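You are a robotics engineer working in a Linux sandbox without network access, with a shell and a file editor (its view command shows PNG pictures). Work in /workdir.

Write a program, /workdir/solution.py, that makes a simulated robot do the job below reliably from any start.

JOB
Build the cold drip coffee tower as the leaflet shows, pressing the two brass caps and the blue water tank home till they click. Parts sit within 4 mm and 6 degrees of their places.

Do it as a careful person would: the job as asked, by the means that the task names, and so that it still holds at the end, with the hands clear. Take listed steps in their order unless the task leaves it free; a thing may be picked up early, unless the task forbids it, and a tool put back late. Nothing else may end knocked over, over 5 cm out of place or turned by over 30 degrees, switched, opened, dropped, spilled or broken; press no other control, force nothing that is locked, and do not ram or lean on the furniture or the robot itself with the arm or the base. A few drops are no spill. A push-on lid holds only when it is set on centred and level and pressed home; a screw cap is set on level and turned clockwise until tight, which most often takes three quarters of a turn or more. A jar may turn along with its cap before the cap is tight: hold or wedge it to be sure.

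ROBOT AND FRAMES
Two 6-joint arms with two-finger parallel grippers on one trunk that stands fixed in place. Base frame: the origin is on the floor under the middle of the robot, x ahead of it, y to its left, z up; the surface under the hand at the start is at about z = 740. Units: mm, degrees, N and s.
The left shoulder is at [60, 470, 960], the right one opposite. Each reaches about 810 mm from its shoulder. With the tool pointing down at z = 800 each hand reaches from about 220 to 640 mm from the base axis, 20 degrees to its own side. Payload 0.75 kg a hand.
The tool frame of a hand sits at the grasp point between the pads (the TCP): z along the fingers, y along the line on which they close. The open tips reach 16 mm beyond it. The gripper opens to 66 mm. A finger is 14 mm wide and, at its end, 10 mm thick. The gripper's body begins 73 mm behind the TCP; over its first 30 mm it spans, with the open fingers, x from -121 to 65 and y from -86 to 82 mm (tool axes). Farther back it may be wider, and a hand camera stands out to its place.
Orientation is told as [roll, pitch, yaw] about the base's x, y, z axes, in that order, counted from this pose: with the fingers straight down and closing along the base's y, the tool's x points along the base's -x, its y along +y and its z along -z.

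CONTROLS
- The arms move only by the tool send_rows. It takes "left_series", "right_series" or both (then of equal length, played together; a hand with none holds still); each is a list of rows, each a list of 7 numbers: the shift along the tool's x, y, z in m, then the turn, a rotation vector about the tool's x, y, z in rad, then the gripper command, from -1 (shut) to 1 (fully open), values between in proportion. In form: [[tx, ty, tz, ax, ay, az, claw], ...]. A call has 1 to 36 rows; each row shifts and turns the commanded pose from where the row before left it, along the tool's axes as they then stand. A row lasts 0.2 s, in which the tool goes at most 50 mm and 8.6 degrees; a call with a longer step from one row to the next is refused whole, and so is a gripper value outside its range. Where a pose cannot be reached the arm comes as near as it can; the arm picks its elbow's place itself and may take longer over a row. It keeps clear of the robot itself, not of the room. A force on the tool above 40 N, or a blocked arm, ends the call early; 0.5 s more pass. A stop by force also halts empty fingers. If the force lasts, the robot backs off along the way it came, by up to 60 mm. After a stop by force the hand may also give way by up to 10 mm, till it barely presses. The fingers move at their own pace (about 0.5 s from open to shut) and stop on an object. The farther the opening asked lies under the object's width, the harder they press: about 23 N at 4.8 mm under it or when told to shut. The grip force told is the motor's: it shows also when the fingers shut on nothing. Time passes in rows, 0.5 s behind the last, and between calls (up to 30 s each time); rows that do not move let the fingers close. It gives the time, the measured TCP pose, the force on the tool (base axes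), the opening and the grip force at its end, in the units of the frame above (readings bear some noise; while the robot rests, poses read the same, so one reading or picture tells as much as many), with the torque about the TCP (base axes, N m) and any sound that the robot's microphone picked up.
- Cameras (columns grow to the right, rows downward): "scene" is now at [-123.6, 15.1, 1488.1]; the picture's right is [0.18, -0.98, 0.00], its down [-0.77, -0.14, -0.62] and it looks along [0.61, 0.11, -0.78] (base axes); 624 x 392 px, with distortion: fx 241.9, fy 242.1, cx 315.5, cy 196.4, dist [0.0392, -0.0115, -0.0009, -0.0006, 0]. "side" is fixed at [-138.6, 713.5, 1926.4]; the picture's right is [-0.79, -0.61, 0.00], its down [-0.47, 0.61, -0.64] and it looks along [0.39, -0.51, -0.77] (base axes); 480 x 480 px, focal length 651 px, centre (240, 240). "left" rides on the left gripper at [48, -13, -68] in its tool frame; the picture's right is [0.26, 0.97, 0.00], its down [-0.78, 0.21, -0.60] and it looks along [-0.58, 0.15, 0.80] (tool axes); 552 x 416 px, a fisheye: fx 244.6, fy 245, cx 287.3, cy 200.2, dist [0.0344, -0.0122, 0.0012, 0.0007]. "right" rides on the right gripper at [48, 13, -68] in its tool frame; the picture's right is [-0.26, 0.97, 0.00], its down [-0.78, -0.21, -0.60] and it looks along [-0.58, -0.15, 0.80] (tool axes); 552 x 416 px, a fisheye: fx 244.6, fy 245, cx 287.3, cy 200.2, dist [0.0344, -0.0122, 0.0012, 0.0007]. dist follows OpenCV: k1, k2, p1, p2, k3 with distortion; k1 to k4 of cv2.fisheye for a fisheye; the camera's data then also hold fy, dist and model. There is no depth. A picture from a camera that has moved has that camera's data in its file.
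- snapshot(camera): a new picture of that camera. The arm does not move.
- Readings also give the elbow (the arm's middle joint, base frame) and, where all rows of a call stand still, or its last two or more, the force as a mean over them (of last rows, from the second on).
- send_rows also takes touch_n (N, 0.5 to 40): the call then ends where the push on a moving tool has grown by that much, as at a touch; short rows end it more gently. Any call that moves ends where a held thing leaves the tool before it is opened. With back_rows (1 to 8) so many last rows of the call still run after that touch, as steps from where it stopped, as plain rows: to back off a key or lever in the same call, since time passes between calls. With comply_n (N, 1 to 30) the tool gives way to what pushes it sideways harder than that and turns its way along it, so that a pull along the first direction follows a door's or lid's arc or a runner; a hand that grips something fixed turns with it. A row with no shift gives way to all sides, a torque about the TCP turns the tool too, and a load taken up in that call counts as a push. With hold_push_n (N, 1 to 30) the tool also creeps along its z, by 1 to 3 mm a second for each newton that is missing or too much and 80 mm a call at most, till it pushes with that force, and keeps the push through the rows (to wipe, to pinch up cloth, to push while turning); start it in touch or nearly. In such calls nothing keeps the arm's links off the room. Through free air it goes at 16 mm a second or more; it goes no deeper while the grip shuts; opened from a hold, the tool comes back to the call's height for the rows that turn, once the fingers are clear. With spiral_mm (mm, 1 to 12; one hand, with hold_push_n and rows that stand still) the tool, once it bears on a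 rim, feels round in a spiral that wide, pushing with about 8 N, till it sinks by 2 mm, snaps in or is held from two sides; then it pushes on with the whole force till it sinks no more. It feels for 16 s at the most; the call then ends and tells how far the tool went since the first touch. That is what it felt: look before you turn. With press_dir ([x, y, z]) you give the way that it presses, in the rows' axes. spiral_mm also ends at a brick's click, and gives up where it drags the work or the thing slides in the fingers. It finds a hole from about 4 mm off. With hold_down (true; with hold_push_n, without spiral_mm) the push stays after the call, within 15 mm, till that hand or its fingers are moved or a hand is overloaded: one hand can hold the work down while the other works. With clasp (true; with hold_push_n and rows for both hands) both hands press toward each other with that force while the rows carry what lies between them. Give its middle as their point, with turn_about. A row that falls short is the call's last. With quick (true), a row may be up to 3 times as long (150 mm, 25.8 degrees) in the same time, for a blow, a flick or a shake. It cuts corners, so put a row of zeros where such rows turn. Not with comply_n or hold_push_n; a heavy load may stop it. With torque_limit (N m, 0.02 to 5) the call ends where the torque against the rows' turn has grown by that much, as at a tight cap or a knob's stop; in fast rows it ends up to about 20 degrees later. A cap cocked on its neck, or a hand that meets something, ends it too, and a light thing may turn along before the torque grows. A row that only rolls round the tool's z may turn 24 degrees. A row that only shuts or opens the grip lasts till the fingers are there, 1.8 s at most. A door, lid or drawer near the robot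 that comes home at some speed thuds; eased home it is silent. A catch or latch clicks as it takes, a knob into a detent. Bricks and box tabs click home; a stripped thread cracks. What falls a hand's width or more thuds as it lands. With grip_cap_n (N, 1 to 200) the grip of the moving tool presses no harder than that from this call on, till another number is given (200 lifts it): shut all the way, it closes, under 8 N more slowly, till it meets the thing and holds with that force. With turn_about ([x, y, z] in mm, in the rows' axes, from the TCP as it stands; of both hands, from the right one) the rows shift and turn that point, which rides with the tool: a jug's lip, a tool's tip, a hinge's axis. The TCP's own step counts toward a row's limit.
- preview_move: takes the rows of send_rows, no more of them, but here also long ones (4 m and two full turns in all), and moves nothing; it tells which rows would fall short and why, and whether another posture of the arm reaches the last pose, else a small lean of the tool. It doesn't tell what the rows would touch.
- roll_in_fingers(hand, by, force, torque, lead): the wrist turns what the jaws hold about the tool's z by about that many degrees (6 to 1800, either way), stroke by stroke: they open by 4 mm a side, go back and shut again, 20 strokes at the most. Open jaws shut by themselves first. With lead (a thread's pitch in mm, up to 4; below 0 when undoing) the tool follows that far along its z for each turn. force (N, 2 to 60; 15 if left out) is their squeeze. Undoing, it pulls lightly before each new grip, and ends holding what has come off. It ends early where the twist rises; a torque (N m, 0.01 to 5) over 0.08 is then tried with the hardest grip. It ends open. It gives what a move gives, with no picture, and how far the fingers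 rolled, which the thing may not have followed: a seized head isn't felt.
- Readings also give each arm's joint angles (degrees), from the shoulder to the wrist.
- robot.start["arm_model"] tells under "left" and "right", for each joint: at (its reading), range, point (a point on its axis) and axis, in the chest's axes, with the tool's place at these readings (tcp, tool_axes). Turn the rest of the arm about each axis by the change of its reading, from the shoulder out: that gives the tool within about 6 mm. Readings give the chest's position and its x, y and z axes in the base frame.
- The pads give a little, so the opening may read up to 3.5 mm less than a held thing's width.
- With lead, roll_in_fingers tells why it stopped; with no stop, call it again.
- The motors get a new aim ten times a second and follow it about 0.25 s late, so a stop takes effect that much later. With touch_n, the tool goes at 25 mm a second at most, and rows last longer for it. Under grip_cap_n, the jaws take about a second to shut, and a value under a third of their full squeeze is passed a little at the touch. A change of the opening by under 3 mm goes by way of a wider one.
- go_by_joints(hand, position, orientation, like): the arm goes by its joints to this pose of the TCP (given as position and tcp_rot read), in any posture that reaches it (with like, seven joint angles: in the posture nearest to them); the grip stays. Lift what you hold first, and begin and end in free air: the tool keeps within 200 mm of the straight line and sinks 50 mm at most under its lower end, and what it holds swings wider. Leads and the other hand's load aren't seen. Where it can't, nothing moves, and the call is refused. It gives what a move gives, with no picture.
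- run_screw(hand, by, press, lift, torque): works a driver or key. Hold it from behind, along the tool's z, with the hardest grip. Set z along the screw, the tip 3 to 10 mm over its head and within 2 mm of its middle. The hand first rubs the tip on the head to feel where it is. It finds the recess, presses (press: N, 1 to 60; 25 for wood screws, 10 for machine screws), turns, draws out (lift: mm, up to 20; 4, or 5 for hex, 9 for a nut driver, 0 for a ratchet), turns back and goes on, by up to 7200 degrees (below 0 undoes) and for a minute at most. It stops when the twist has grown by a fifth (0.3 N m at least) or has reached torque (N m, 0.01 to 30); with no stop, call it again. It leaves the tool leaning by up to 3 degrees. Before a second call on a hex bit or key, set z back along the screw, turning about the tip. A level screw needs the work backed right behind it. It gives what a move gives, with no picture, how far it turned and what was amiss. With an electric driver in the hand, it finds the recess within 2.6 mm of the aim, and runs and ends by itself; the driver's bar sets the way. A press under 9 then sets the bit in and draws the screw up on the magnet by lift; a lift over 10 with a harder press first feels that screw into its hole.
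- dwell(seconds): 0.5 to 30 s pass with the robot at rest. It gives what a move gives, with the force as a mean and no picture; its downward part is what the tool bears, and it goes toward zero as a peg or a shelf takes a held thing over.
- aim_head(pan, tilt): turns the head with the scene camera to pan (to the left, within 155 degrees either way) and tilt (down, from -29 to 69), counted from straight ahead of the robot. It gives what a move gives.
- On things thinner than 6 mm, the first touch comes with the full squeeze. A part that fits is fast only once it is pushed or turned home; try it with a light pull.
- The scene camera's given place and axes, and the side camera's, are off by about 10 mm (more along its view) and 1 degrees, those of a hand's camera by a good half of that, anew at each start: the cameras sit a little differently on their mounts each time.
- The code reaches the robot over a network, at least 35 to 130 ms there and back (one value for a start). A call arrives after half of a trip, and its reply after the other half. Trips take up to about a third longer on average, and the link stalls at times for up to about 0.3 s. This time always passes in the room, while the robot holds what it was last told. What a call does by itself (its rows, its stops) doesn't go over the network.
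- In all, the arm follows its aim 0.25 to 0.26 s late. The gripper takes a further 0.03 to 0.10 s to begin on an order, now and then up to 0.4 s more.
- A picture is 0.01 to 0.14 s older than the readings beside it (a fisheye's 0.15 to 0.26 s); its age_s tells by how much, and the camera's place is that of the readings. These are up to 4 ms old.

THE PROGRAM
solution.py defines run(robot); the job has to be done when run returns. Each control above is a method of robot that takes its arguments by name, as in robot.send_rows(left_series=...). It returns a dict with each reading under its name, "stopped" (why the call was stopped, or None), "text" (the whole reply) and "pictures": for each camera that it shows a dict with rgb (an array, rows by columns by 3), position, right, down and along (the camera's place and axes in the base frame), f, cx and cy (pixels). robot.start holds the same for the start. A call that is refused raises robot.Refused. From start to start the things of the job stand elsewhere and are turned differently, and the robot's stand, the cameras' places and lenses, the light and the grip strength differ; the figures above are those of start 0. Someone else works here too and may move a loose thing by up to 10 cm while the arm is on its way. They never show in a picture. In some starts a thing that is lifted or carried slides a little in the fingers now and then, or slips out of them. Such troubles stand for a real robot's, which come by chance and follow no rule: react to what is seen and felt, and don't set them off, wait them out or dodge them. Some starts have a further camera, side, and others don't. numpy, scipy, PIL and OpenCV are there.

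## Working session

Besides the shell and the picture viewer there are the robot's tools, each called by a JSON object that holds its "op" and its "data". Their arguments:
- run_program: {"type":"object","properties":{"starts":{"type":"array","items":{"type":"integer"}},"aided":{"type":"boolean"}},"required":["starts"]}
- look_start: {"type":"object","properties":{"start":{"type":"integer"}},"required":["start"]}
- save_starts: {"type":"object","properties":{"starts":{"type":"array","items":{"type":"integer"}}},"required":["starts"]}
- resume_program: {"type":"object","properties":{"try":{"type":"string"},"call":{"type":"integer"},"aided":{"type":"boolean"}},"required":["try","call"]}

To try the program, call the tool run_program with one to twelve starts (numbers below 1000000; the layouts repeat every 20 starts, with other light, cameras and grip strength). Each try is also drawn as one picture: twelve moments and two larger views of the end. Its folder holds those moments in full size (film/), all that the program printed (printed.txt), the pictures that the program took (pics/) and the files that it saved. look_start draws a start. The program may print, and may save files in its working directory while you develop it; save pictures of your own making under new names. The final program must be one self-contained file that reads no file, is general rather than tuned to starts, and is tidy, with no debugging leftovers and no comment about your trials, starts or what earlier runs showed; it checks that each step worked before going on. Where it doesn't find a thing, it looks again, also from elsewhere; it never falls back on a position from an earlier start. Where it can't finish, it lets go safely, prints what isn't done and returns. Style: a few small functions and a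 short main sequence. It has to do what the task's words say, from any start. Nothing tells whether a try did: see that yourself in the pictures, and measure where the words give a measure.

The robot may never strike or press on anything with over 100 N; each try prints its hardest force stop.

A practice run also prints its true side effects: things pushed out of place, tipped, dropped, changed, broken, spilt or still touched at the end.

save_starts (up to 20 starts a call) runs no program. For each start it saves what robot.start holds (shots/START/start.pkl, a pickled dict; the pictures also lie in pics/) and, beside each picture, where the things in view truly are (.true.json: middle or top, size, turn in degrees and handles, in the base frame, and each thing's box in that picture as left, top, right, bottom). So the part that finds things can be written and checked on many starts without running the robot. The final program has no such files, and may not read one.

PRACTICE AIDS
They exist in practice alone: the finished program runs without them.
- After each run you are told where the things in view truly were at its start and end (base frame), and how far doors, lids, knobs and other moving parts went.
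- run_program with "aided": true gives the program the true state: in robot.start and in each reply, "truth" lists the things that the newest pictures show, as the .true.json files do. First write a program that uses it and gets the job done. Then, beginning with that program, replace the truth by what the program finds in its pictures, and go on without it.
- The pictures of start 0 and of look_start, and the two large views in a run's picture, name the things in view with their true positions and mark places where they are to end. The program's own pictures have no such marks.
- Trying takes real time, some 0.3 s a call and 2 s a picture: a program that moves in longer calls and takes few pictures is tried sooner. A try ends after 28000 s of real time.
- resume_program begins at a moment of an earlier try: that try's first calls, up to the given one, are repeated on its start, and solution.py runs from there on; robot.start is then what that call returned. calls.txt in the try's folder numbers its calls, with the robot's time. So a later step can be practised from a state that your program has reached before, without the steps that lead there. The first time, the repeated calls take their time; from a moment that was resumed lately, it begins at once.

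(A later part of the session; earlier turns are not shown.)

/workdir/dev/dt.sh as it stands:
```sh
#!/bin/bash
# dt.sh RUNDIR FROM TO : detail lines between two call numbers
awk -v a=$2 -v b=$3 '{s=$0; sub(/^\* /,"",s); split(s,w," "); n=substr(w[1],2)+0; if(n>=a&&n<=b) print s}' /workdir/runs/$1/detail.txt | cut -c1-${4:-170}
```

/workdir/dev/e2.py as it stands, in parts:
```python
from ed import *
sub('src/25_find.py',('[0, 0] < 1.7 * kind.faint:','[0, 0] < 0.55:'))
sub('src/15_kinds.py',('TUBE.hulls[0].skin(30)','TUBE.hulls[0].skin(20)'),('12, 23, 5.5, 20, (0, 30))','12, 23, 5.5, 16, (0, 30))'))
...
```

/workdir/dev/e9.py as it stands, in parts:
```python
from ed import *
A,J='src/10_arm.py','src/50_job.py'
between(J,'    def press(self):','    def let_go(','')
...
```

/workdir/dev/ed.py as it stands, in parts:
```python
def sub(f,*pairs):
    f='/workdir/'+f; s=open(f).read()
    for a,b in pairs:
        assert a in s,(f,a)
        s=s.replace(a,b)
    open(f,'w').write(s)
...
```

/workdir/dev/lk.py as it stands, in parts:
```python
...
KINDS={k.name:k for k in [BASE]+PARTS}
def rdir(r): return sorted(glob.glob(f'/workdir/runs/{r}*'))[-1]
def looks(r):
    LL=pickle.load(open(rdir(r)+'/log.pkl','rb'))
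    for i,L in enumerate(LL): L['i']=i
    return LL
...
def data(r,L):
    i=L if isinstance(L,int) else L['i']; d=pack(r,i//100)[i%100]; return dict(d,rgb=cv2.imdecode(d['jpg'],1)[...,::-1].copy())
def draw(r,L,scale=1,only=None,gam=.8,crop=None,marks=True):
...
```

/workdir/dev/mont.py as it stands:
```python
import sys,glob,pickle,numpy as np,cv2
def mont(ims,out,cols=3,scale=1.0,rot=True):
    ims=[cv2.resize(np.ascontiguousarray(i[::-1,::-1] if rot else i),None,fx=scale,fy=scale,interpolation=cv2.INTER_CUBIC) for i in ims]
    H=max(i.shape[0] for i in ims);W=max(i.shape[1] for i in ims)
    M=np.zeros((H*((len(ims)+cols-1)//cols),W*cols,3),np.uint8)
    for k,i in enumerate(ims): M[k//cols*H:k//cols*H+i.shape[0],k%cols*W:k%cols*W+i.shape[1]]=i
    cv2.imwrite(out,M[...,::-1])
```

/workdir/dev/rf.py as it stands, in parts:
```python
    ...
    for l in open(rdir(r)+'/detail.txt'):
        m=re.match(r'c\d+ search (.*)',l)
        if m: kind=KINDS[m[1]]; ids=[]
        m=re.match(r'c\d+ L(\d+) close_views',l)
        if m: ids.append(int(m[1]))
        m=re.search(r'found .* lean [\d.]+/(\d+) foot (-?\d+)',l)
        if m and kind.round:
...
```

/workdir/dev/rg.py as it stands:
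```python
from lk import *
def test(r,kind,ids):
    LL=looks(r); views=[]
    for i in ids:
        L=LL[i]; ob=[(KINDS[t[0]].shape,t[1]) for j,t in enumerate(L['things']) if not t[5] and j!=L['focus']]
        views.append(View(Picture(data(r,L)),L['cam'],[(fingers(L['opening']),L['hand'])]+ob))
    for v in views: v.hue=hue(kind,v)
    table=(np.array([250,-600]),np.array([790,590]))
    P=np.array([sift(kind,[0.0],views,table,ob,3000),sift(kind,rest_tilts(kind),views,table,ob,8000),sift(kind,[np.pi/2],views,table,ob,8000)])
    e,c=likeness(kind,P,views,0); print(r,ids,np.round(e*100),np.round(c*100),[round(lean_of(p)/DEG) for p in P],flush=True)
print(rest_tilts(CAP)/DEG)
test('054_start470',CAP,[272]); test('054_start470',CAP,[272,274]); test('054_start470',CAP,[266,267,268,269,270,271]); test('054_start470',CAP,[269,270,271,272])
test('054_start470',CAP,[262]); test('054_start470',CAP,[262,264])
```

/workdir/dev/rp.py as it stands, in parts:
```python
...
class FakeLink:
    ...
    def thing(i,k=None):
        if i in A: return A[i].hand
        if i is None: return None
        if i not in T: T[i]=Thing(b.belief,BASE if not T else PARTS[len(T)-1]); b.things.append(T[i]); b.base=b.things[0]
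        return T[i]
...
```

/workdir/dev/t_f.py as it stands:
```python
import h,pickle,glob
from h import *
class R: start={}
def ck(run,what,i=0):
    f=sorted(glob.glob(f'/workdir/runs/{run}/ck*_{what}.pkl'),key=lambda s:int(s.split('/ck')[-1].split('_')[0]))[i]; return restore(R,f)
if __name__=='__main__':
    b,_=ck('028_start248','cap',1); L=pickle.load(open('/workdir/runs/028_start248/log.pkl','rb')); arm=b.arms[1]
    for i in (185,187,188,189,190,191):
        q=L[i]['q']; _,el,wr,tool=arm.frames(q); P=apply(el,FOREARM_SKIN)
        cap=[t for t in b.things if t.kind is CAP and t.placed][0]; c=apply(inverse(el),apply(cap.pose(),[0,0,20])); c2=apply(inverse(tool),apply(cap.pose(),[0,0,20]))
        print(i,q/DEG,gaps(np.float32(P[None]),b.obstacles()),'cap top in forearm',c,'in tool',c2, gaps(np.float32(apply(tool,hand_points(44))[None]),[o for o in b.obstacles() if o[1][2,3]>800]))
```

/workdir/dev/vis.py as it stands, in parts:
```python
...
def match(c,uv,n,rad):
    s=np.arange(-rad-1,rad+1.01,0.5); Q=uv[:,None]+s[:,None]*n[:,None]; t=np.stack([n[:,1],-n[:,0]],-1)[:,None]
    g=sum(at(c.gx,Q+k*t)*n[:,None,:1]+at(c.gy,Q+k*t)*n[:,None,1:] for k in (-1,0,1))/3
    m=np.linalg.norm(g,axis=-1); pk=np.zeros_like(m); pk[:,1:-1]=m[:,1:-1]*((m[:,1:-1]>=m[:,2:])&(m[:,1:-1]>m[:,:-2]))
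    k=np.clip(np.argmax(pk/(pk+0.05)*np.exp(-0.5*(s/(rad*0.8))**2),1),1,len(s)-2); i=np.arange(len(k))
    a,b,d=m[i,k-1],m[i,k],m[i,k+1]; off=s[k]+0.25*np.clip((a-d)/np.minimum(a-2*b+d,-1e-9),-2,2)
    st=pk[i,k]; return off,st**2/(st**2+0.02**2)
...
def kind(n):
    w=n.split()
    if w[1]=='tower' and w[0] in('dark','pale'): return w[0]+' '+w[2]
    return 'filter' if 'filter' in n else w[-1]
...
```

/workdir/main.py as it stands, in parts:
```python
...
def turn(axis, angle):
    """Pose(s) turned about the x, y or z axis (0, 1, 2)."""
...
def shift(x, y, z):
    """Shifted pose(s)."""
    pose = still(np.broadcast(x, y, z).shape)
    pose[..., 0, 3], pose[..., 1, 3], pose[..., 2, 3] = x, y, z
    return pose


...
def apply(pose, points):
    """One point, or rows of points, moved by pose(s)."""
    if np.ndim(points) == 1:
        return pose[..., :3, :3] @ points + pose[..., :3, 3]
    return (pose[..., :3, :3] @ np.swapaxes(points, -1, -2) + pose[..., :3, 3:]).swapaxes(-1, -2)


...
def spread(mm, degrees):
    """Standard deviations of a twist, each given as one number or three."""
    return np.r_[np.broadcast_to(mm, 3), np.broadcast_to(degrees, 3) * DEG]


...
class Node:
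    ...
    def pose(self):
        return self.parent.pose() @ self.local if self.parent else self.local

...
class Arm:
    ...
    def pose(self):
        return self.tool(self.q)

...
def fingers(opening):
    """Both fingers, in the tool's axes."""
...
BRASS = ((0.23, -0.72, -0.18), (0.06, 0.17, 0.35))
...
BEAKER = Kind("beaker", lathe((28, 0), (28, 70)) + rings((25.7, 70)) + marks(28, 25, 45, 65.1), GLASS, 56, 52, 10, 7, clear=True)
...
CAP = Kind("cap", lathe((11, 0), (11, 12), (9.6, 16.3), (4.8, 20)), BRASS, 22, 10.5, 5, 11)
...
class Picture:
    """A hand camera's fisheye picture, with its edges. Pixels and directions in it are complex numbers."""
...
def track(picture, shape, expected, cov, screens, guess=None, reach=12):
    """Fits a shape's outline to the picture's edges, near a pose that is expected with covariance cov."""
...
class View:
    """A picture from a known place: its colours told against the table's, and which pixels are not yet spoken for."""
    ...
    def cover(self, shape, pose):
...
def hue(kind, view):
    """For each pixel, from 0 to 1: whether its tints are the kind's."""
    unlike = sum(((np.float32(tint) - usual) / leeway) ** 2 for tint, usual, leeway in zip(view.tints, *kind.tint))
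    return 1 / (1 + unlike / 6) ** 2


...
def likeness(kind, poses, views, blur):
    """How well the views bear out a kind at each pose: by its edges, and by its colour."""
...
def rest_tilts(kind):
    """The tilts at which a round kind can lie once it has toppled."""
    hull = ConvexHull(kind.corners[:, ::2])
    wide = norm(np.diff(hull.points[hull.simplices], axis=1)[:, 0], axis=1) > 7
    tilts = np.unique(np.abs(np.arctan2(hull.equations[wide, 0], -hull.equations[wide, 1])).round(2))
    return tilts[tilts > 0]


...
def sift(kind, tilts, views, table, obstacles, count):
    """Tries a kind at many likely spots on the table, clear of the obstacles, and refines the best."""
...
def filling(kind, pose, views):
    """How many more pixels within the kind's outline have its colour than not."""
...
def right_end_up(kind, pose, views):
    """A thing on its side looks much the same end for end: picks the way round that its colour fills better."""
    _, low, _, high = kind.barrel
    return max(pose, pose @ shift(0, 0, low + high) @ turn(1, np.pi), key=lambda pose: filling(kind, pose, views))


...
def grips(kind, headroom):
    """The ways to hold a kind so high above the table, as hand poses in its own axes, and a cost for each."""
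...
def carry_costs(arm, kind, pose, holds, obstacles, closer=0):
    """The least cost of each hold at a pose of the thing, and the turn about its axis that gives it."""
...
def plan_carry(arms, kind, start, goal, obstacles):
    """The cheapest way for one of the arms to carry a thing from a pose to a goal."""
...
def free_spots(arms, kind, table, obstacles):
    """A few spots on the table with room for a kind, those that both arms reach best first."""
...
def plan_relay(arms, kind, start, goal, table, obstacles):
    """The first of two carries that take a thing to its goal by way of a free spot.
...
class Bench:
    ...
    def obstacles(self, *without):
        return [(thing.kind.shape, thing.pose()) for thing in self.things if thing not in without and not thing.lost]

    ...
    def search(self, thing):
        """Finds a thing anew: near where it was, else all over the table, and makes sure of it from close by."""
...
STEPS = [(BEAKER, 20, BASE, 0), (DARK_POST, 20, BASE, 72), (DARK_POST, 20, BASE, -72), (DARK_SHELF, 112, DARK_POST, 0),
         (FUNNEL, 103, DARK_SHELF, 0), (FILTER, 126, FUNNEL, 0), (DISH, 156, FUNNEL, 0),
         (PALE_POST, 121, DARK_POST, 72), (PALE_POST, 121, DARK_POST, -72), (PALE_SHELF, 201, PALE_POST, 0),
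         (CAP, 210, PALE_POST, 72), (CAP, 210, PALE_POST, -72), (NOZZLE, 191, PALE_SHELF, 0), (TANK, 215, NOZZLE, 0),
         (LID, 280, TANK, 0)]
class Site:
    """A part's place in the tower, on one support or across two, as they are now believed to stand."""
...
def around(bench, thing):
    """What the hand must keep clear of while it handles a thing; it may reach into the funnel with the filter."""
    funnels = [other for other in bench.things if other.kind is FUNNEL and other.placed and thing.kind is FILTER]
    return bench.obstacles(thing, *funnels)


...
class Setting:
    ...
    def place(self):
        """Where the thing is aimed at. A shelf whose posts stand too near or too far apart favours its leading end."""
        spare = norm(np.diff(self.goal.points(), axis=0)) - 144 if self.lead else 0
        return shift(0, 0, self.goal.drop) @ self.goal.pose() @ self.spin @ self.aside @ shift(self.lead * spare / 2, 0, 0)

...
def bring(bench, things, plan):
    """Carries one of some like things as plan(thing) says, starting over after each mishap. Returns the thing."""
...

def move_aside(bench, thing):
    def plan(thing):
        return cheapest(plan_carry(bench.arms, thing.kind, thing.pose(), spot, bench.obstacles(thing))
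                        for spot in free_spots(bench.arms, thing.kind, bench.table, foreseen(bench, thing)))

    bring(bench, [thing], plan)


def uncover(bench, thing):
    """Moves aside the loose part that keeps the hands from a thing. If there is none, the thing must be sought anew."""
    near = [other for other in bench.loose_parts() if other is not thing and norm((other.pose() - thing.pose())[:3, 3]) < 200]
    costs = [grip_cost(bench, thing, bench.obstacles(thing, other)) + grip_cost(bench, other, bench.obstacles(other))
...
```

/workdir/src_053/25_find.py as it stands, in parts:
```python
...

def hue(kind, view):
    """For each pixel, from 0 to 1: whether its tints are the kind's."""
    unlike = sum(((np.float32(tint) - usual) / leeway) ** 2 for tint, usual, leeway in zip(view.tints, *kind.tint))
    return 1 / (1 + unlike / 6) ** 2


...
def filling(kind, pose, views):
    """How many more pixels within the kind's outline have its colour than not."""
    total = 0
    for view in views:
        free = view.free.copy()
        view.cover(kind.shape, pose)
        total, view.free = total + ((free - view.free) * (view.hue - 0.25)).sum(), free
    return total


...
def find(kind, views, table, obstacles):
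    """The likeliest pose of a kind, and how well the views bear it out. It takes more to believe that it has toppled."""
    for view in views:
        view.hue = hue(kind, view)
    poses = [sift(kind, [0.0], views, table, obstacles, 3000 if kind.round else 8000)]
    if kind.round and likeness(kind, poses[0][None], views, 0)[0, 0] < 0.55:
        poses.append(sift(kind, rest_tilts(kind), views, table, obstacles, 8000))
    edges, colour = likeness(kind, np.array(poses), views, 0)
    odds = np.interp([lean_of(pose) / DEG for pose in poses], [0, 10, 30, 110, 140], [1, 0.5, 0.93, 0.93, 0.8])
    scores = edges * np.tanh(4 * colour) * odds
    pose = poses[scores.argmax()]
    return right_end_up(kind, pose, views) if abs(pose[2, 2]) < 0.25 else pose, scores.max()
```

```bash
cd /workdir; for r in 482 485 486 488 489 491; do echo == $r; grep '^\*' runs/055_start$r/detail.txt | grep -v "TEXT\|PRINT.*slipped$\|END" | cut -c3-135 | tail -9; done
```

```text
== 482
c433 found pale post e[-4.3 -25.1 0.2] lean 89.1/90 foot -3
c433 UNCOVER pale post
c441 found pale post e[-4.3 -25.4 0.6] lean 88.7/90 foot -3
c441 UNCOVER pale post
c450 found pale post e[-2.7 -24.7 0.4] lean 91.9/90 foot -3
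c450 UNCOVER pale post
c458 found pale post e[-3.9 -25.4 0.6] lean 88.6/90 foot -3
c458 UNCOVER pale post
c458 PRINT Not done: pale post, pale shelf, cap, cap, nozzle, tank, lid (the pale post could not be brought to its place).
== 485
c580 L237 change_view l j0.5/0.0 dark post 0.44/40 d19.4/6.0 e[0.3 -9.8 0.6] lean 6.5/178 foot 44 off [20.4 0. 25.5] mis 25.9
c584 L238 line_up r j0.2/0.0 dark post 0.55/224 d21.6/9.7 e[8.3 -13.1 13.7] lean 9.8/175 foot 40 off [-17.4 -4.2 35.1] mis 26.7 op 19
c612 L251 change_view l j0.6/0.1 dark post 0.44/44 d17.3/4.3 e[2.4 -10.6 -0.3] lean 3.1/179 foot 44 off [12. -4.9 24.3] mis 15.1
c615 L252 line_up r j0.2/0.1 dark post 0.52/222 d17.9/6.6 e[4.7 -15.6 13.8] lean 6.7/177 foot 40 off [-12.8 0.5 34.7] mis 18.6 op 19.
c641 L265 change_view l j0.7/0.1 dark post 0.42/35 d16.4/5.8 e[-0.7 -9.7 14.] lean 6.0/177 foot 44 off [17.5 -1.4 38.8] mis 22.5
c645 L266 line_up r j0.2/0.0 dark post 0.49/229 d23.5/12.6 e[7.1 -12.8 13.4] lean 13.2/169 foot 27 off [-27.4 -5.1 23.5] mis 40.0 op 
c663 PRINT dark post: it does not go in
c686 PRINT dark post: it did not stay there
c894 PRINT Not done: dark post, dark shelf, funnel, filter, dish, pale post, pale post, pale shelf, cap, cap, nozzle, tank, lid (the 
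== 486
c647 PRINT pale post: it does not sit right
c654 PRINT pale post: it is not where it was
c702 found pale post e[-25.1 -8.8 11.4] lean 75.7/90 foot -3
c702 UNCOVER pale post
c709 found pale post e[-24.4 -10.2 3.3] lean 85.5/90 foot -3
c709 UNCOVER pale post
c717 found pale post e[-23.4 -13.9 4.4] lean 84.2/90 foot -3
c717 UNCOVER pale post
c717 PRINT Not done: pale post, pale shelf, cap, cap, nozzle, tank, lid (the pale post could not be brought to its place).
== 488
c256 found dark post e[0.3 -1.7 0.4] lean 89.1/90 foot 0
c256 UNCOVER dark post
c264 found dark post e[-0.3 -1.2 0.5] lean 89.0/90 foot 0
c385 SLIP filter row 2/21 from [378.9 50.4 776.2] at [372.4 51. 839.7]
c397 found filter e[0.8 -2.2 0.] lean 0.0/0 foot 0
c581 SLIP cap row 8/33 from [336.2 -491.2 761.4] at [325.1 -455. 928.8]
c594 found cap e[-2.4 -2.8 0.] lean 0.0/0 foot 0
c671 SLIP nozzle row 6/29 from [305.7 -121. 776.6] at [274.4 -125.7 831.4]
c855 PRINT Not done: nozzle, tank, lid (the nozzle is nowhere to be seen).
== 489
c417 found dish e[-1.5 4.6 0.5] lean 0.0/0 foot 0
c595 SLIP cap row 5/34 from [407.8 -333.5 760.7] at [375.5 -349.2 851.]
c618 found cap e[4.4 2.9 0.3] lean 88.3/90 foot -3
c661 UNCOVER cap
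c672 SLIP tank row 6/26 from [433.1 -260.1 797.2] at [343.4 -350.5 857.1]
c679 MOVED cap [368. -293. 751.] -> [-346. -396. 11.] tilt 90
c695 found tank e[5.2 5. 0.] lean 0.0/0 foot 0
c731 PRINT cap: it is not where it was
c917 PRINT Not done: cap, nozzle, tank, lid (the cap is nowhere to be seen).
== 491
c182 found beaker e[1.8 -1.3 0.3] lean 90.6/90 foot -7
c182 UNCOVER beaker
c190 found beaker e[1.9 -1.4 0.3] lean 90.5/90 foot -7
c190 UNCOVER beaker
c198 found beaker e[2.2 -0.8 0.4] lean 89.4/90 foot -7
c198 UNCOVER beaker
c206 found beaker e[1.8 -1.9 0.4] lean 90.7/90 foot -7
c206 UNCOVER beaker
c206 PRINT Not done: beaker, dark post, dark post, dark shelf, funnel, filter, dish, pale post, pale post, pale shelf, cap, cap, nozz
```

```bash
cd /workdir; for r in 482 485 486; do echo == $r; grep '^\*\|take ' runs/055_start$r/detail.txt | grep -v "TEXT\|PRINT.*slipped$\|END\| L[0-9]" | grep -i "post" | sed 's/^\* //' | cut -c1-125 | awk '/SLIP/{on=1} on' | head -14; done; echo == 489;  dev/dt.sh 055_start489 618 672 140 | grep -v "close_views\|tour" | head -16; grep -h "SLIP cap\|found cap" runs/055*/detail.txt | grep found | cut -c1-70 | awk '{print $(NF-2)}' | tr '\n' ' '
```

```text
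== 482
c346 SLIP pale post row 4/26 from [664.2 200. 818.1] at [668.8 209. 900.]
c367 found pale post e[-3.3 -25.4 -0.2] lean 90.9/90 foot -3
c367 take pale post left cost 5.1 at [663.7 138.9 752.5] lean 0 hand tilt 56/56
c399 UNCOVER pale post
c407 found pale post e[-4.8 -23.7 0.4] lean 88.8/90 foot -3
c407 UNCOVER pale post
c417 found pale post e[-5.1 -24.8 1.7] lean 87.4/90 foot -3
c417 UNCOVER pale post
c425 found pale post e[-3.7 -25.9 0.4] lean 92.0/90 foot -3
c425 UNCOVER pale post
c433 found pale post e[-4.3 -25.1 0.2] lean 89.1/90 foot -3
c433 UNCOVER pale post
c441 found pale post e[-4.3 -25.4 0.6] lean 88.7/90 foot -3
c441 UNCOVER pale post
== 485
c156 SLIP dark post row 3/30 from [692.9 317.7 825.8] at [662.4 355.3 862.1]
c176 found dark post e[10.8 -22.4 -0.1] lean 89.6/90 foot -3
c176 take dark post left cost 10.6 RELAY at [665.5 266.1 751.8] lean 0 hand tilt 32/32
c216 take dark post right cost 0.0 at [467.4 -44.8 740.5] lean 0 hand tilt 14/14
c246 take dark post left cost 14.5 at [524.3 343.9 750.4] lean 90 hand tilt 23/67
c365 PRINT dark post: it did not stay there
c384 found dark post e[24.7 -8.1 -0.1] lean 90.8/90 foot -4
c384 UNCOVER dark post
c392 found dark post e[26. -8.8 -0.4] lean 90.4/90 foot -4
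c392 UNCOVER dark post
c400 found dark post e[26. -8.5 -0.4] lean 89.8/90 foot -4
c400 UNCOVER dark post
c408 found dark post e[25.3 -9.1 -0.3] lean 90.6/90 foot -4
c408 UNCOVER dark post
== 486
c328 SLIP pale post row 3/35 from [482.4 200.8 816.2] at [433.5 225.6 842.5]
c340 found pale post e[17.1 3.4 -0.5] lean 89.9/90 foot -2
c340 take pale post left cost 1.3 at [483.3 142. 751.7] lean 0 hand tilt 38/38
c373 take pale post left cost 8.1 at [376.1 208.9 750.4] lean 90 hand tilt 22/68
c430 MOVED dark post [423. 49. 820.] -> [419. 50. 820.] tilt 3
c449 PRINT pale post: the place is out of reach
c451 MOVED dark post [418. 50. 820.] -> [422. 51. 820.] tilt 0
c452 LEAVE_AT pale post by put_aside
c470 found pale post e[14.6 4.3 0.1] lean 89.2/90 foot -2
c470 take pale post left cost 8.7 at [383.7 209. 750.4] lean 89 hand tilt 12/77
c541 PRINT pale post: the place is out of reach
c544 LEAVE_AT pale post by put_aside
c562 found pale post e[15.7 2. 4.7] lean 83.9/90 foot -4
c562 UNCOVER pale post
== 489
c618 find cap 0.63 [372.4 -290.1 751.3] tilt 88 views 6
c618 found cap e[4.4 2.9 0.3] lean 88.3/90 foot -3
c618 take cap right cost 7.7 at [298.1 -178. 740.1] lean 0 hand tilt 29/29
c625 L237 come_over r j0.7/0.1 cap 0.88/133 d0.3/0.0 e[2.8 3. 0.1] lean 0.0/0 foot 0 rel [16.6 -1.3 30.5] [0.5 0.4 -0.3] op 43.9 F[-7. -5. 4
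c627 L238 grip r j0.3/0.1 cap 0.75/158 d0.2/0.0 e[2.7 3.1 0.1] lean 0.0/0 foot 0 rel [0.6 0. 0.9] [0.1 0.2 -0.2] op 43.9 F[1. 0. 3.]
c630 L239 take r j0.2/0.0 cap 0.61/128 d0.0/0.6 e[2.6 3.5 -0.4] lean 0.7/0 foot 36 rel [0.4 -0. 0.2] [-0.1 -0.4 0.1] op 21.1 F[2. -0. -6.]
c636 L240 change_view r j1.3/0.1 cap 0.60/133 d1.3/0.1 e[2.5 4.8 0.8] lean 3.1/2 foot 243 off [0.5 0. 33.9] mis 0.5 op 21.1 F[-2. -3. 1.]
c637 L241 change_view l j1.5/0.1 cap 0.70/65 d0.9/0.2 e[1.9 4.6 1.5] lean 3.2/2 foot 243 off [-0.1 0.5 34.5] mis 0.5
c650 L242 line_up r j0.2/0.0 cap 0.57/128 d0.2/0.1 e[1.3 5. 1.3] lean 1.2/0 foot 228 off [0.1 -0.3 19.3] mis 0.3 op 21.1 F[9. 8. 3.]
c651 L243 line_up l j0.2/0.0 cap 0.60/69 d0.1/0.0 e[1.3 5. 1.2] lean 1.2/0 foot 228 off [0.1 -0.3 19.2] mis 0.3
c653 L244 enter r j0.3/0.1 cap 0.59/130 d0.2/0.1 e[2.4 5. 3.] lean 0.2/1 foot 213 off [-0.1 -0.3 6.] mis 0.3 op 21.1 F[-6. -6. -1.]
c655 TEXT heard: snap
c656 L245 seat r j0.3/0.0 cap 0.51/102 d0.4/0.1 e[1.3 5. 1.1] lean 0.3/0 foot 210 off [-0.2 -0.1 1.1] mis 0.2 op 21.1 F[0. 0. 10.]
c660 L246 check r j0.2/0.0 cap 0.80/102 d1.0/0.1 e[2.7 5.6 0.1] lean 0.3/0 foot 210 off [0.5 -0.4 0.1] mis 0.6 op 44.4 F[-14. -11. -5.]
c661 L247 check l j0.2/0.1 pelf:0.87 post:0.82 post:0.51 dish:0.84 ccap:0.51
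c661 == cap t1178.3 cpu71
0.0/0 89.6/90 90.6/90 0.0/0 0.0/0 0.0/0 0.0/0 116.4/90 0.0/0 0.0/0 90.3/90 0.0/0 88.3/90 0.0/0 
```

```bash
cd /workdir/dev; export OPENBLAS_NUM_THREADS=1; python3 - <<'E'
from lk import *
ims=[]
for r,c in (('055_start485',250),('055_start486',375)):
    LL=looks(r); L=[L for L in LL if L['fn']=='come_over' and L['n']>c][0]; print(L['i'])
    ims.append(draw(r,L,1))
mont(ims,'/workdir/v/a.png',2)
E
```

```text
100
142
```

View /workdir/v/a.png

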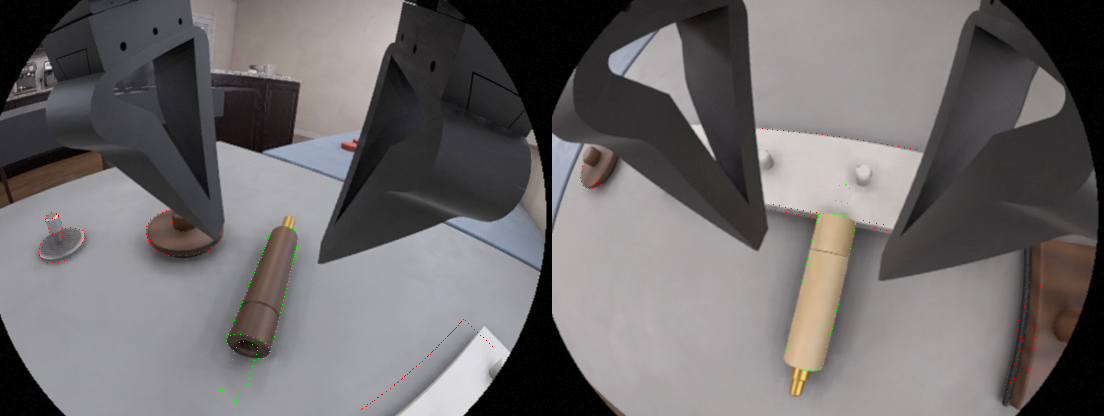

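```bash
cd /workdir/dev; export OPENBLAS_NUM_THREADS=1; cat > rh.py <<'E'
"end-for-end cues for lying things"
from lk import *
import re
def kname(n):
    w=n.split()
    if w[1]=='tower' and w[0] in('dark','pale'): return w[0]+' '+w[2]
    return 'filter' if 'filter' in n else w[-1]
def fill(kind,pose,views,f):
    total=0
    for view in views:
        free=view.free.copy(); view.cover(kind.shape,pose); total,view.free=total+((free-view.free)*f(view)).sum(),free
    return total
for r in sys.argv[1:]:
    LL=looks(r); ids=[]; kind=None; seen=[]
    for l in open(rdir(r)+'/detail.txt'):
        m=re.match(r'c\d+ search (.*)',l)
        if m: kind=KINDS[m[1]]; ids=[]
        m=re.match(r'c\d+ L(\d+) close_views',l)
        if m: ids.append(int(m[1]))
        m=re.search(r'found .* lean [\d.]+/(\d+) foot (-?\d+)',l)
        if m and kind.round and 80<int(m[1])<100 and kind is not BEAKER:
            views=[]; T=[t for i in ids for t in LL[i]['truth'] if kname(t['name'])==kind.name and 80<t['tilt']<100]
            if not T or any(norm(np.subtract(T[-1]['centre'],s))<5 for s in seen): continue
            seen.append(T[-1]['centre'])
            for i in ids[-6:]:
                L=LL[i]; ob=[(KINDS[t[0]].shape,t[1]) for t in L['things'] if not t[5]]
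                views.append(View(Picture(data(r,L)),L['cam'],[(fingers(L['opening']),L['hand'])]+ob))
            for v in views: v.hue=hue(kind,v)
            p=sift(kind,rest_tilts(kind),views,(np.array([250,-600]),np.array([830,590])),ob,8000); _,lo,_,hi=kind.barrel
            P=np.array([p,p@shift(0,0,lo+hi)@turn(1,np.pi)]); d=norm(apply(P,[0,0,kind.height/2])-T[-1]['centre'],axis=-1).ravel(); k=d.argmin(); s=1-2*k
            e,c=likeness(kind,P,views,0)
            F=[round(s*float(fill(kind,P[0],views,f)-fill(kind,P[1],views,f))) for f in(lambda v:v.hue-.25,lambda v:v.busy-.25,lambda v:np.maximum(v.hue,hue(CAP,v))-.25)]
            print(f'{r[-3:]} {kind.name:10} d {d.round()} edges {s*(e[0]-e[1]):+.2f} hue/busy/brass {F}',flush=True)
E
(python3 rh.py $(ls ../runs | grep ^054) 053_start460 > /tmp/rf1.txt 2>&1 &) ; python3 rh.py $(ls ../runs | grep ^055) > /tmp/rf2.txt 2>&1; sleep 10; cat /tmp/rf1.txt /tmp/rf2.txt
```

```text
469 tank       d [ 7. 26.] edges +0.14 hue/busy/brass [244, 459, 244]
470 cap        d [2. 7.] edges +0.28 hue/busy/brass [10, -76, 10]
471 funnel     d [ 1. 19.] edges +0.21 hue/busy/brass [637, 1232, 634]
471 pale post  d [21.  2.] edges -0.12 hue/busy/brass [4, 92, 142]
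471 pale post  d [17.  4.] edges -0.12 hue/busy/brass [8, 10, 64]
472 dark post  d [ 5. 23.] edges +0.19 hue/busy/brass [8, 263, 155]
472 tank       d [ 4. 23.] edges +0.10 hue/busy/brass [489, -315, 435]
475 dark post  d [ 1. 28.] edges +0.15 hue/busy/brass [31, 256, 208]
460 tank       d [ 8. 16.] edges +0.19 hue/busy/brass [319, 165, 295]
460 funnel     d [ 8. 24.] edges +0.17 hue/busy/brass [438, 770, 438]
480 tank       d [10. 15.] edges +0.07 hue/busy/brass [211, -56, 191]
481 cap        d [7. 4.] edges -0.27 hue/busy/brass [17, -285, 17]
481 cap        d [8. 4.] edges -0.27 hue/busy/brass [-13, -416, -13]
482 pale post  d [10. 25.] edges +0.15 hue/busy/brass [-54, 351, 38]
484 tank       d [21.  3.] edges -0.13 hue/busy/brass [175, 10, 161]
485 dark post  d [ 2. 25.] edges +0.11 hue/busy/brass [-10, 273, 95]
485 dark post  d [ 2. 27.] edges +0.18 hue/busy/brass [-47, 279, 193]
486 tank       d [ 4. 21.] edges +0.06 hue/busy/brass [250, 272, 222]
486 pale post  d [16.  5.] edges -0.11 hue/busy/brass [-10, 38, 29]
486 pale post  d [15.  6.] edges -0.04 hue/busy/brass [4, 28, 48]
486 pale post  d [11.  9.] edges -0.13 hue/busy/brass [-7, 35, 25]
486 pale post  d [ 6. 24.] edges +0.17 hue/busy/brass [-14, 68, 26]
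487 cap        d [ 4. 12.] edges +0.17 hue/busy/brass [47, -180, 47]
487 cap        d [2. 9.] edges +0.20 hue/busy/brass [20, 19, 20]
488 dark post  d [ 4. 31.] edges +0.11 hue/busy/brass [-54, 447, 73]
488 dark post  d [ 4. 31.] edges +0.14 hue/busy/brass [-22, 699, 310]
488 dark post  d [ 2. 28.] edges +0.15 hue/busy/brass [86, 117, 246]
489 cap        d [ 5. 11.] edges +0.13 hue/busy/brass [56, -292, 56]
```

```bash
cd /workdir/dev; export OPENBLAS_NUM_THREADS=1; python3 - <<'E'
from ed import *
sub('src/25_find.py',
 ('''def hue(kind, view):
    """For each pixel, from 0 to 1: whether its tints are the kind's."""
    unlike = sum(((np.float32(tint) - usual) / leeway) ** 2 for tint, usual, leeway in zip(view.tints, *kind.tint))
''','''def hue(colour, view):
    """For each pixel, from 0 to 1: whether its tints are that colour's."""
    unlike = sum(((np.float32(tint) - usual) / leeway) ** 2 for tint, usual, leeway in zip(view.tints, *colour))
'''),
 ('''"""How many more pixels within the kind's outline have its colour than not."""''','''"""How many more pixels within the kind's outline have its colour, or that of a brass pin, than not."""'''),
 ("((free - view.free) * (view.hue - 0.25)).sum(), free","((free - view.free) * (np.maximum(view.hue, hue(BRASS, view)) - 0.25)).sum(), free"),
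 ("view.hue = hue(kind, view)","view.hue = hue(kind.tint, view)"))
E
cd ..; python3 build.py; cd dev; sed -i 's/hue(kind,v)/hue(kind.tint,v)/; s/hue(CAP,v)/hue(BRASS,v)/' rf.py rg.py rh.py; ls ../runs/055_start491 | grep ck; python3 - <<'E'
from t_f import *
import time
b,_=ck('055_start491','searchbeaker',-1)
t=[t for t in b.things if t.kind is BEAKER][0]; P=t.pose(); print(P[:3,3],P[:3,2],t.lost)
ob=b.obstacles(t); site=Site(b,*STEPS[0])
print('direct',plan_carry(b.arms,BEAKER,P,site,ob).cost)
radius,low,_,high=BEAKER.barrel; anyhow=replace(BEAKER,pinch=(3*low+high)/4,tilt=180)
for k in (BEAKER,anyhow,replace(BEAKER,tilt=180),replace(BEAKER,tilt=180,pinch=35)):
    holds,c=grips(k,28)
    for a in b.arms:
        cc=carry_costs(a,k,P,holds,ob)[0]; c0=carry_costs(a,k,P,holds,[])[0]
        print(k.pinch,k.tilt,a.name,'able tilts',[round(h_) for h_ in (np.degrees(np.arctan2(holds[:,0,2],-holds[:,2,2])))[np.isfinite(cc)]][::4],cc.min(),'free',c0.min())
for sp in free_spots(b.arms,BEAKER,b.table,ob): print(sp.place[:3,3])
print(plan_relay(b.arms,BEAKER,P,site,b.table,ob).cost)
E
```

```text
ck110_searchbeaker.pkl
ck143_entertank.pkl
ck166_searchbeaker.pkl
ck174_searchbeaker.pkl
ck182_searchbeaker.pkl
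ck190_searchbeaker.pkl
ck198_searchbeaker.pkl
ck80_searchdish.pkl
[ 555.8 -239.1  768. ] [0.4 0.9 0. ] True
direct inf
52 70 left able tilts [] inf free inf
52 70 right able tilts [] inf free inf
17.5 180 left able tilts [] inf free inf
17.5 180 right able tilts [-129, -117, -105, -93, -81, -69, 72, 84, 96, 108, 120, 132] 0.07083300864789628 free 0.07083300864789628
52 180 left able tilts [] inf free inf
52 180 right able tilts [-129, -117, -105, -93, -81, 78, 90, 102, 114, 126, 138, 150] 0.08470167909233456 free 0.08470167909233456
35 180 left able tilts [] inf free inf
35 180 right able tilts [-129, -117, -105, -93, -81, -69, 78, 90, 102, 114, 126, 138] 0.0749831044196462 free 0.0749831044196462
[495.  75. 740.]
[375. 195. 740.]
[585.  15. 740.]
[375. 270. 740.]
[540. 135. 740.]
17.50560142839645
```

```bash
cd /workdir; dev/dt.sh 055_start491 98 206 130 | grep -v "close_views\|tour\| L[0-9]* \(come_over\|change_view\|line_up\|enter\|seat\|check\)" | head -24; cd dev;  export OPENBLAS_NUM_THREADS=1; python3 - <<'E'
from t_f import *
for i in (1,2,3,4):
    b,_=ck('055_start491','searchbeaker',i)
    t=[t for t in b.things if t.kind is BEAKER][0]; P=t.pose(); ob=b.obstacles(t); site=Site(b,*STEPS[0])
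    print(P[:3,3],P[:3,2],[ (setattr(b.arms[0],'margin',m),setattr(b.arms[1],'margin',m),plan_relay(b.arms,BEAKER,P,site,b.table,ob).cost)[2] for m in(4,0)])
E
```

```text
c102 L42 grip r j0.6/0.1 beaker 0.50/908 d0.3/0.0 e[2.6 -1.8 -0.] lean 0.0/0 foot 0 rel [1. 1.1 0.4] [-0.1 0.1 -0.2]
c105 L43 take r j0.2/0.0 beaker 0.61/911 d0.9/0.4 e[2.6 -1. 0.4] lean 0.4/0 foot 46 rel [0.3 -0. -0.1] [-0.1 -0.2 -0.1] op 54.5 F[
c106 SLIP beaker row 5/19 from [619.2 -140.5 798.7] at [548.6 -62.5 814.3]
c108 PRINT beaker: slipped
c110 search beaker
c117 find beaker 0.35 [569. -207.5 769.5] tilt 92 views 3
c125 find beaker 0.37 [569.1 -207.6 769.1] tilt 92 views 6
c125 found beaker e[2.1 -1.6 1.1] lean 91.8/90 foot -7
c125 UNCOVER beaker
c125 take tank right cost 0.1 RELAY at [630.5 -229.7 740.3] lean 0 hand tilt 23/23
c134 L52 grip r j0.2/0.0 tank 0.70/663 d0.1/0.0 e[2.3 -1.4 0.3] lean 0.0/0 foot 0 rel [0.6 0.3 -0.4] [-0. -0.1 -0.1]
c137 L53 take r j0.1/0.0 tank 0.74/676 d0.4/0.2 e[2.5 -1. 0.4] lean 0.3/0 foot 48 rel [-0. -0. -1.7] [-0.1 -0. 0.1] op 57.0 F[4. 0
c166 UNCOVER beaker
c166 search beaker
c174 find beaker 0.38 [568.8 -207.1 768.3] tilt 90 views 3
c174 found beaker e[1.8 -1.1 0.3] lean 90.5/90 foot -7
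c174 UNCOVER beaker
c174 search beaker
c182 find beaker 0.40 [568.8 -207.3 768.3] tilt 91 views 3
c182 found beaker e[1.8 -1.3 0.3] lean 90.6/90 foot -7
c182 UNCOVER beaker
c182 search beaker
c190 find beaker 0.36 [568.9 -207.4 768.3] tilt 91 views 3
c190 found beaker e[1.9 -1.4 0.3] lean 90.5/90 foot -7
[ 583.4 -176.8  764.4] [-0.4 -0.9  0. ] [np.float64(3.420193591459161), np.float64(3.420193591459161)]
[ 554.5 -239.   768.6] [ 0.4  0.9 -0. ] [np.float64(17.500312724995826), np.float64(17.500312724995826)]
[ 554.5 -239.2  768.7] [ 0.4  0.9 -0. ] [np.float64(17.483080949995927), np.float64(17.483080949995927)]
[ 554.6 -239.3  768.6] [ 0.4  0.9 -0. ] [np.float64(17.47246666822564), np.float64(17.47246666822564)]
```

```bash
cd /workdir/dev;  export OPENBLAS_NUM_THREADS=1; python3 - <<'E'
from t_f import *
for i in (1,2,3):
    b,_=ck('055_start491','searchbeaker',i)
    t=[t for t in b.things if t.kind is BEAKER][0]; P=t.pose(); t.lost=False; ob=around(b,t); site=Site(b,*STEPS[0])
    r=plan_relay(b.arms,BEAKER,P,site,b.table,ob); print(r.cost,r.arm and r.arm.name,r.goal and r.goal.pose()[:3].round(1), [a.margin for a in b.arms],[len(a.balks) for a in b.arms])
E
cd ..; grep -n "UNCOVER\|^c[0-9]* ==" runs/055_start491/detail.txt | head; grep -n "def bring" -A24 main.py | head -30; tail -3 runs/055_start491/detail.txt | cut -c1-400
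```

```text
3.420193591459161 right [[  1.   0.   0. 495.]
 [  0.   1.   0.  75.]
 [  0.   0.   1. 740.]] [4, 4] [0, 0]
17.500312724995826 right [[  0.   -1.    0.  495. ]
 [  0.    0.    1.   57.5]
 [ -1.    0.    0.  768. ]] [4, 4] [0, 0]
17.483080949995927 right [[  0.   -1.    0.  495. ]
 [  0.    0.    1.   57.5]
 [ -1.    0.    0.  768. ]] [4, 4] [0, 0]
73:* c95 UNCOVER dish
90:* c125 UNCOVER beaker
108:* c166 UNCOVER beaker
115:* c174 UNCOVER beaker
122:* c182 UNCOVER beaker
129:* c190 UNCOVER beaker
136:* c198 UNCOVER beaker
143:* c206 UNCOVER beaker
1850:def bring(bench, things, plan):
1851-    """Carries one of some like things as plan(thing) says, starting over after each mishap. Returns the thing."""
1852-    for attempt, margin in enumerate((4, 4, 4, 4, 2, 2, 0, 0)):
1853-        for arm in bench.arms:
1854-            arm.margin = margin
1855-        for thing in things:
1856-            if thing.lost:
1857-                bench.search(thing)
1858-        thing, carry = min(((thing, plan(thing)) for thing in things), key=lambda pair: pair[1].cost)
1859-        if not carry.arm or (attempt == 2 and thing.parent is None):
1860-            uncover(bench, thing)
1861-            continue
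1862-        try:
1863-            take(bench, thing, carry)
1864-            if lean_of(carry.goal.pose()) > 45 * DEG:
1865-                lay_down(bench, thing, carry.goal.pose())
1866-            else:
1867-                Setting(bench, thing, carry.goal).run()
1868-            return thing
1869-        except Trouble as mishap:
1870-            print(f"{thing.kind.name}: {mishap}")
1871-            recover(bench, thing, carry.arm)
1872-    raise Trouble(f"the {things[0].kind.name} could not be brought to its place")
1873-
1874-
* c206 PRINT Not done: beaker, dark post, dark post, dark shelf, funnel, filter, dish, pale post, pale post, pale shelf, cap, cap, nozzle, tank, lid (the beaker could not be brought to its place).
c206 leave left [1.7 -0.2 0.1 -4.3 0.3 1.6], right [-0.4 0. -0.1 0.6 -0.1 -1.6]
* c207 END looks 81 t530.6 wall 641 cpu 41 mem 515
```

```bash
cd /workdir/dev; export OPENBLAS_NUM_THREADS=1; cat > ri.py <<'E'
from lk import *
import re
ims=[]
for r in sys.argv[1:]:
    LL=looks(r); ids=[]; kind=None; n=0
    for l in open(rdir(r)+'/detail.txt'):
        m=re.match(r'c\d+ search (.*)',l)
        if m: kind=KINDS[m[1]]; ids=[]
        m=re.match(r'c\d+ L(\d+) close_views',l)
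        if m: ids.append(int(m[1]))
        m=re.search(r'found .* lean [\d.]+/(\d+) foot (-?\d+)',l)
        if m and kind is BEAKER and 80<int(m[1])<100 and n<3:
            views=[]; n+=1
            for i in ids[-6:]:
                L=LL[i]; ob=[(KINDS[t[0]].shape,t[1]) for t in L['things'] if not t[5]]
                views.append(View(Picture(data(r,L)),L['cam'],[(fingers(L['opening']),L['hand'])]+ob))
            for v in views: v.hue=hue(kind.tint,v)
            for rep in range(2):
                p=sift(kind,rest_tilts(kind),views,(np.array([250,-600]),np.array([830,590])),ob,8000)
                P=np.array([p,p@shift(0,0,70)@turn(1,np.pi)]); e,c=likeness(kind,P,views,0)
                T=[np.mean([track(v.picture,kind.shape,v.back@q,np.diag(spread(2,2)**2),[]).support for v in views]) for q in P]
                print(r[-3:],'axis',p[:2,2],'edges',(100*e).round(),'track',(100*np.array(T)).round(),'fill',[round(float(filling(kind,q,views))) for q in P],flush=True)
E
python3 ri.py 054_start468 054_start471 055_start491
```

```text
468 axis [-0.8  0.5] edges [31. 29.] track [37. 33.] fill [13610, 13516]
468 axis [-0.8  0.5] edges [30. 28.] track [37. 33.] fill [13680, 13644]
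471 axis [1.  0.1] edges [38. 26.] track [46. 38.] fill [8411, 8458]
471 axis [1.  0.1] edges [36. 22.] track [46. 39.] fill [8959, 9013]
491 axis [0.4 0.9] edges [39. 36.] track [43. 44.] fill [11698, 11701]
491 axis [0.4 0.9] edges [39. 37.] track [42. 43.] fill [11597, 11634]
491 axis [0.4 0.9] edges [42. 31.] track [42. 41.] fill [6536, 6464]
491 axis [0.4 0.9] edges [41. 31.] track [43. 41.] fill [6530, 6470]
491 axis [0.4 0.9] edges [43. 30.] track [43. 41.] fill [6604, 6514]
491 axis [0.4 0.9] edges [42. 28.] track [44. 42.] fill [6600, 6541]
```

```bash
cd /workdir/dev; export OPENBLAS_NUM_THREADS=1; python3 - <<'E'
from ed import *
sub('src/25_find.py',
 ('''    """A thing on its side looks much the same end for end: picks the way round that its colour fills better."""
    _, low, _, high = kind.barrel
''','''    """A thing on its side looks much the same end for end: unless it is a plain tube, its colour tells the way round."""
    _, low, _, high = kind.barrel
    if high - low == kind.height:
        return pose
'''))
sub('src/50_job.py',
 ('''def move_aside(bench, thing):
''','''def move_aside(bench, thing):
    """Stands a loose part on a free spot, if that can be done."""
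'''),
 ('''    bring(bench, [thing], plan)
''','''    try:
        bring(bench, [thing], plan)
    except Trouble:
        if thing.in_hand:
            raise
'''))
E
cd ..; python3 build.py; python3 - <<'E'
import main
for k in main.PARTS:
    if k.round: print(k.name,k.barrel,k.height,k.barrel[3]-k.barrel[1]==k.height)
E
cat src/00_head.py | head -40; awk 'length>130' main.py | wc -l; rm -rf src_055; cp -r src src_055
```

```text
dark post (10.4, 0, 10.4, 92) 119.0 False
dark post (10.4, 0, 10.4, 92) 119.0 False
pale post (10.4, 0, 10.4, 80) 100.0 False
pale post (10.4, 0, 10.4, 80) 100.0 False
dish (27.5, 7, 27.5, 17) 17.0 False
lid (29, 7.8, 29, 12.8) 26.0 False
nozzle (17.6, 18.5, 17.6, 34) 34.0 False
cap (11, 0, 11, 12) 20.0 False
cap (11, 0, 11, 12) 20.0 False
funnel (26, 18, 26, 60) 60.0 False
tank (29, 19, 29, 72) 72.0 False
filter (21.5, 0, 21.5, 2.5) 28.0 False
beaker (28, 0, 28, 70) 70.0 True
"""Builds the cold drip coffee tower with two camera-guided arms.

Lengths are in mm and angles in radians, unless a name says degrees. Poses are 4 x 4 matrices.
"""
import re
from contextlib import suppress
from dataclasses import dataclass, replace
from functools import cache, cached_property, lru_cache
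from itertools import product

import cv2
import numpy as np
from numpy.linalg import norm
from scipy.spatial import ConvexHull
from scipy.spatial.transform import Rotation

DEG = np.pi / 180
TABLE = 740.0
UP = np.array([0.0, 0.0, 1.0])
RANDOM = np.random.default_rng(0)


class Trouble(Exception):
    """A step did not work."""


# ---------------------------------------------------------------- poses

def still(shape):
    return np.zeros(shape + (4, 4)) + np.eye(4)


def turn(axis, angle):
    """Pose(s) turned about the x, y or z axis (0, 1, 2)."""
    pose, i, j = still(np.shape(angle)), (axis + 1) % 3, (axis + 2) % 3
    pose[..., i, i] = pose[..., j, j] = np.cos(angle)
    pose[..., j, i] = np.sin(angle)
    pose[..., i, j] = -pose[..., j, i]
    return pose

0
```

```bash
cd /workdir; cp main.py solution.py; cp main.py cand_056.py; grep -n "truth\|open(\|pickle\|import os\|sys\." solution.py
```

```text
(no output)
```

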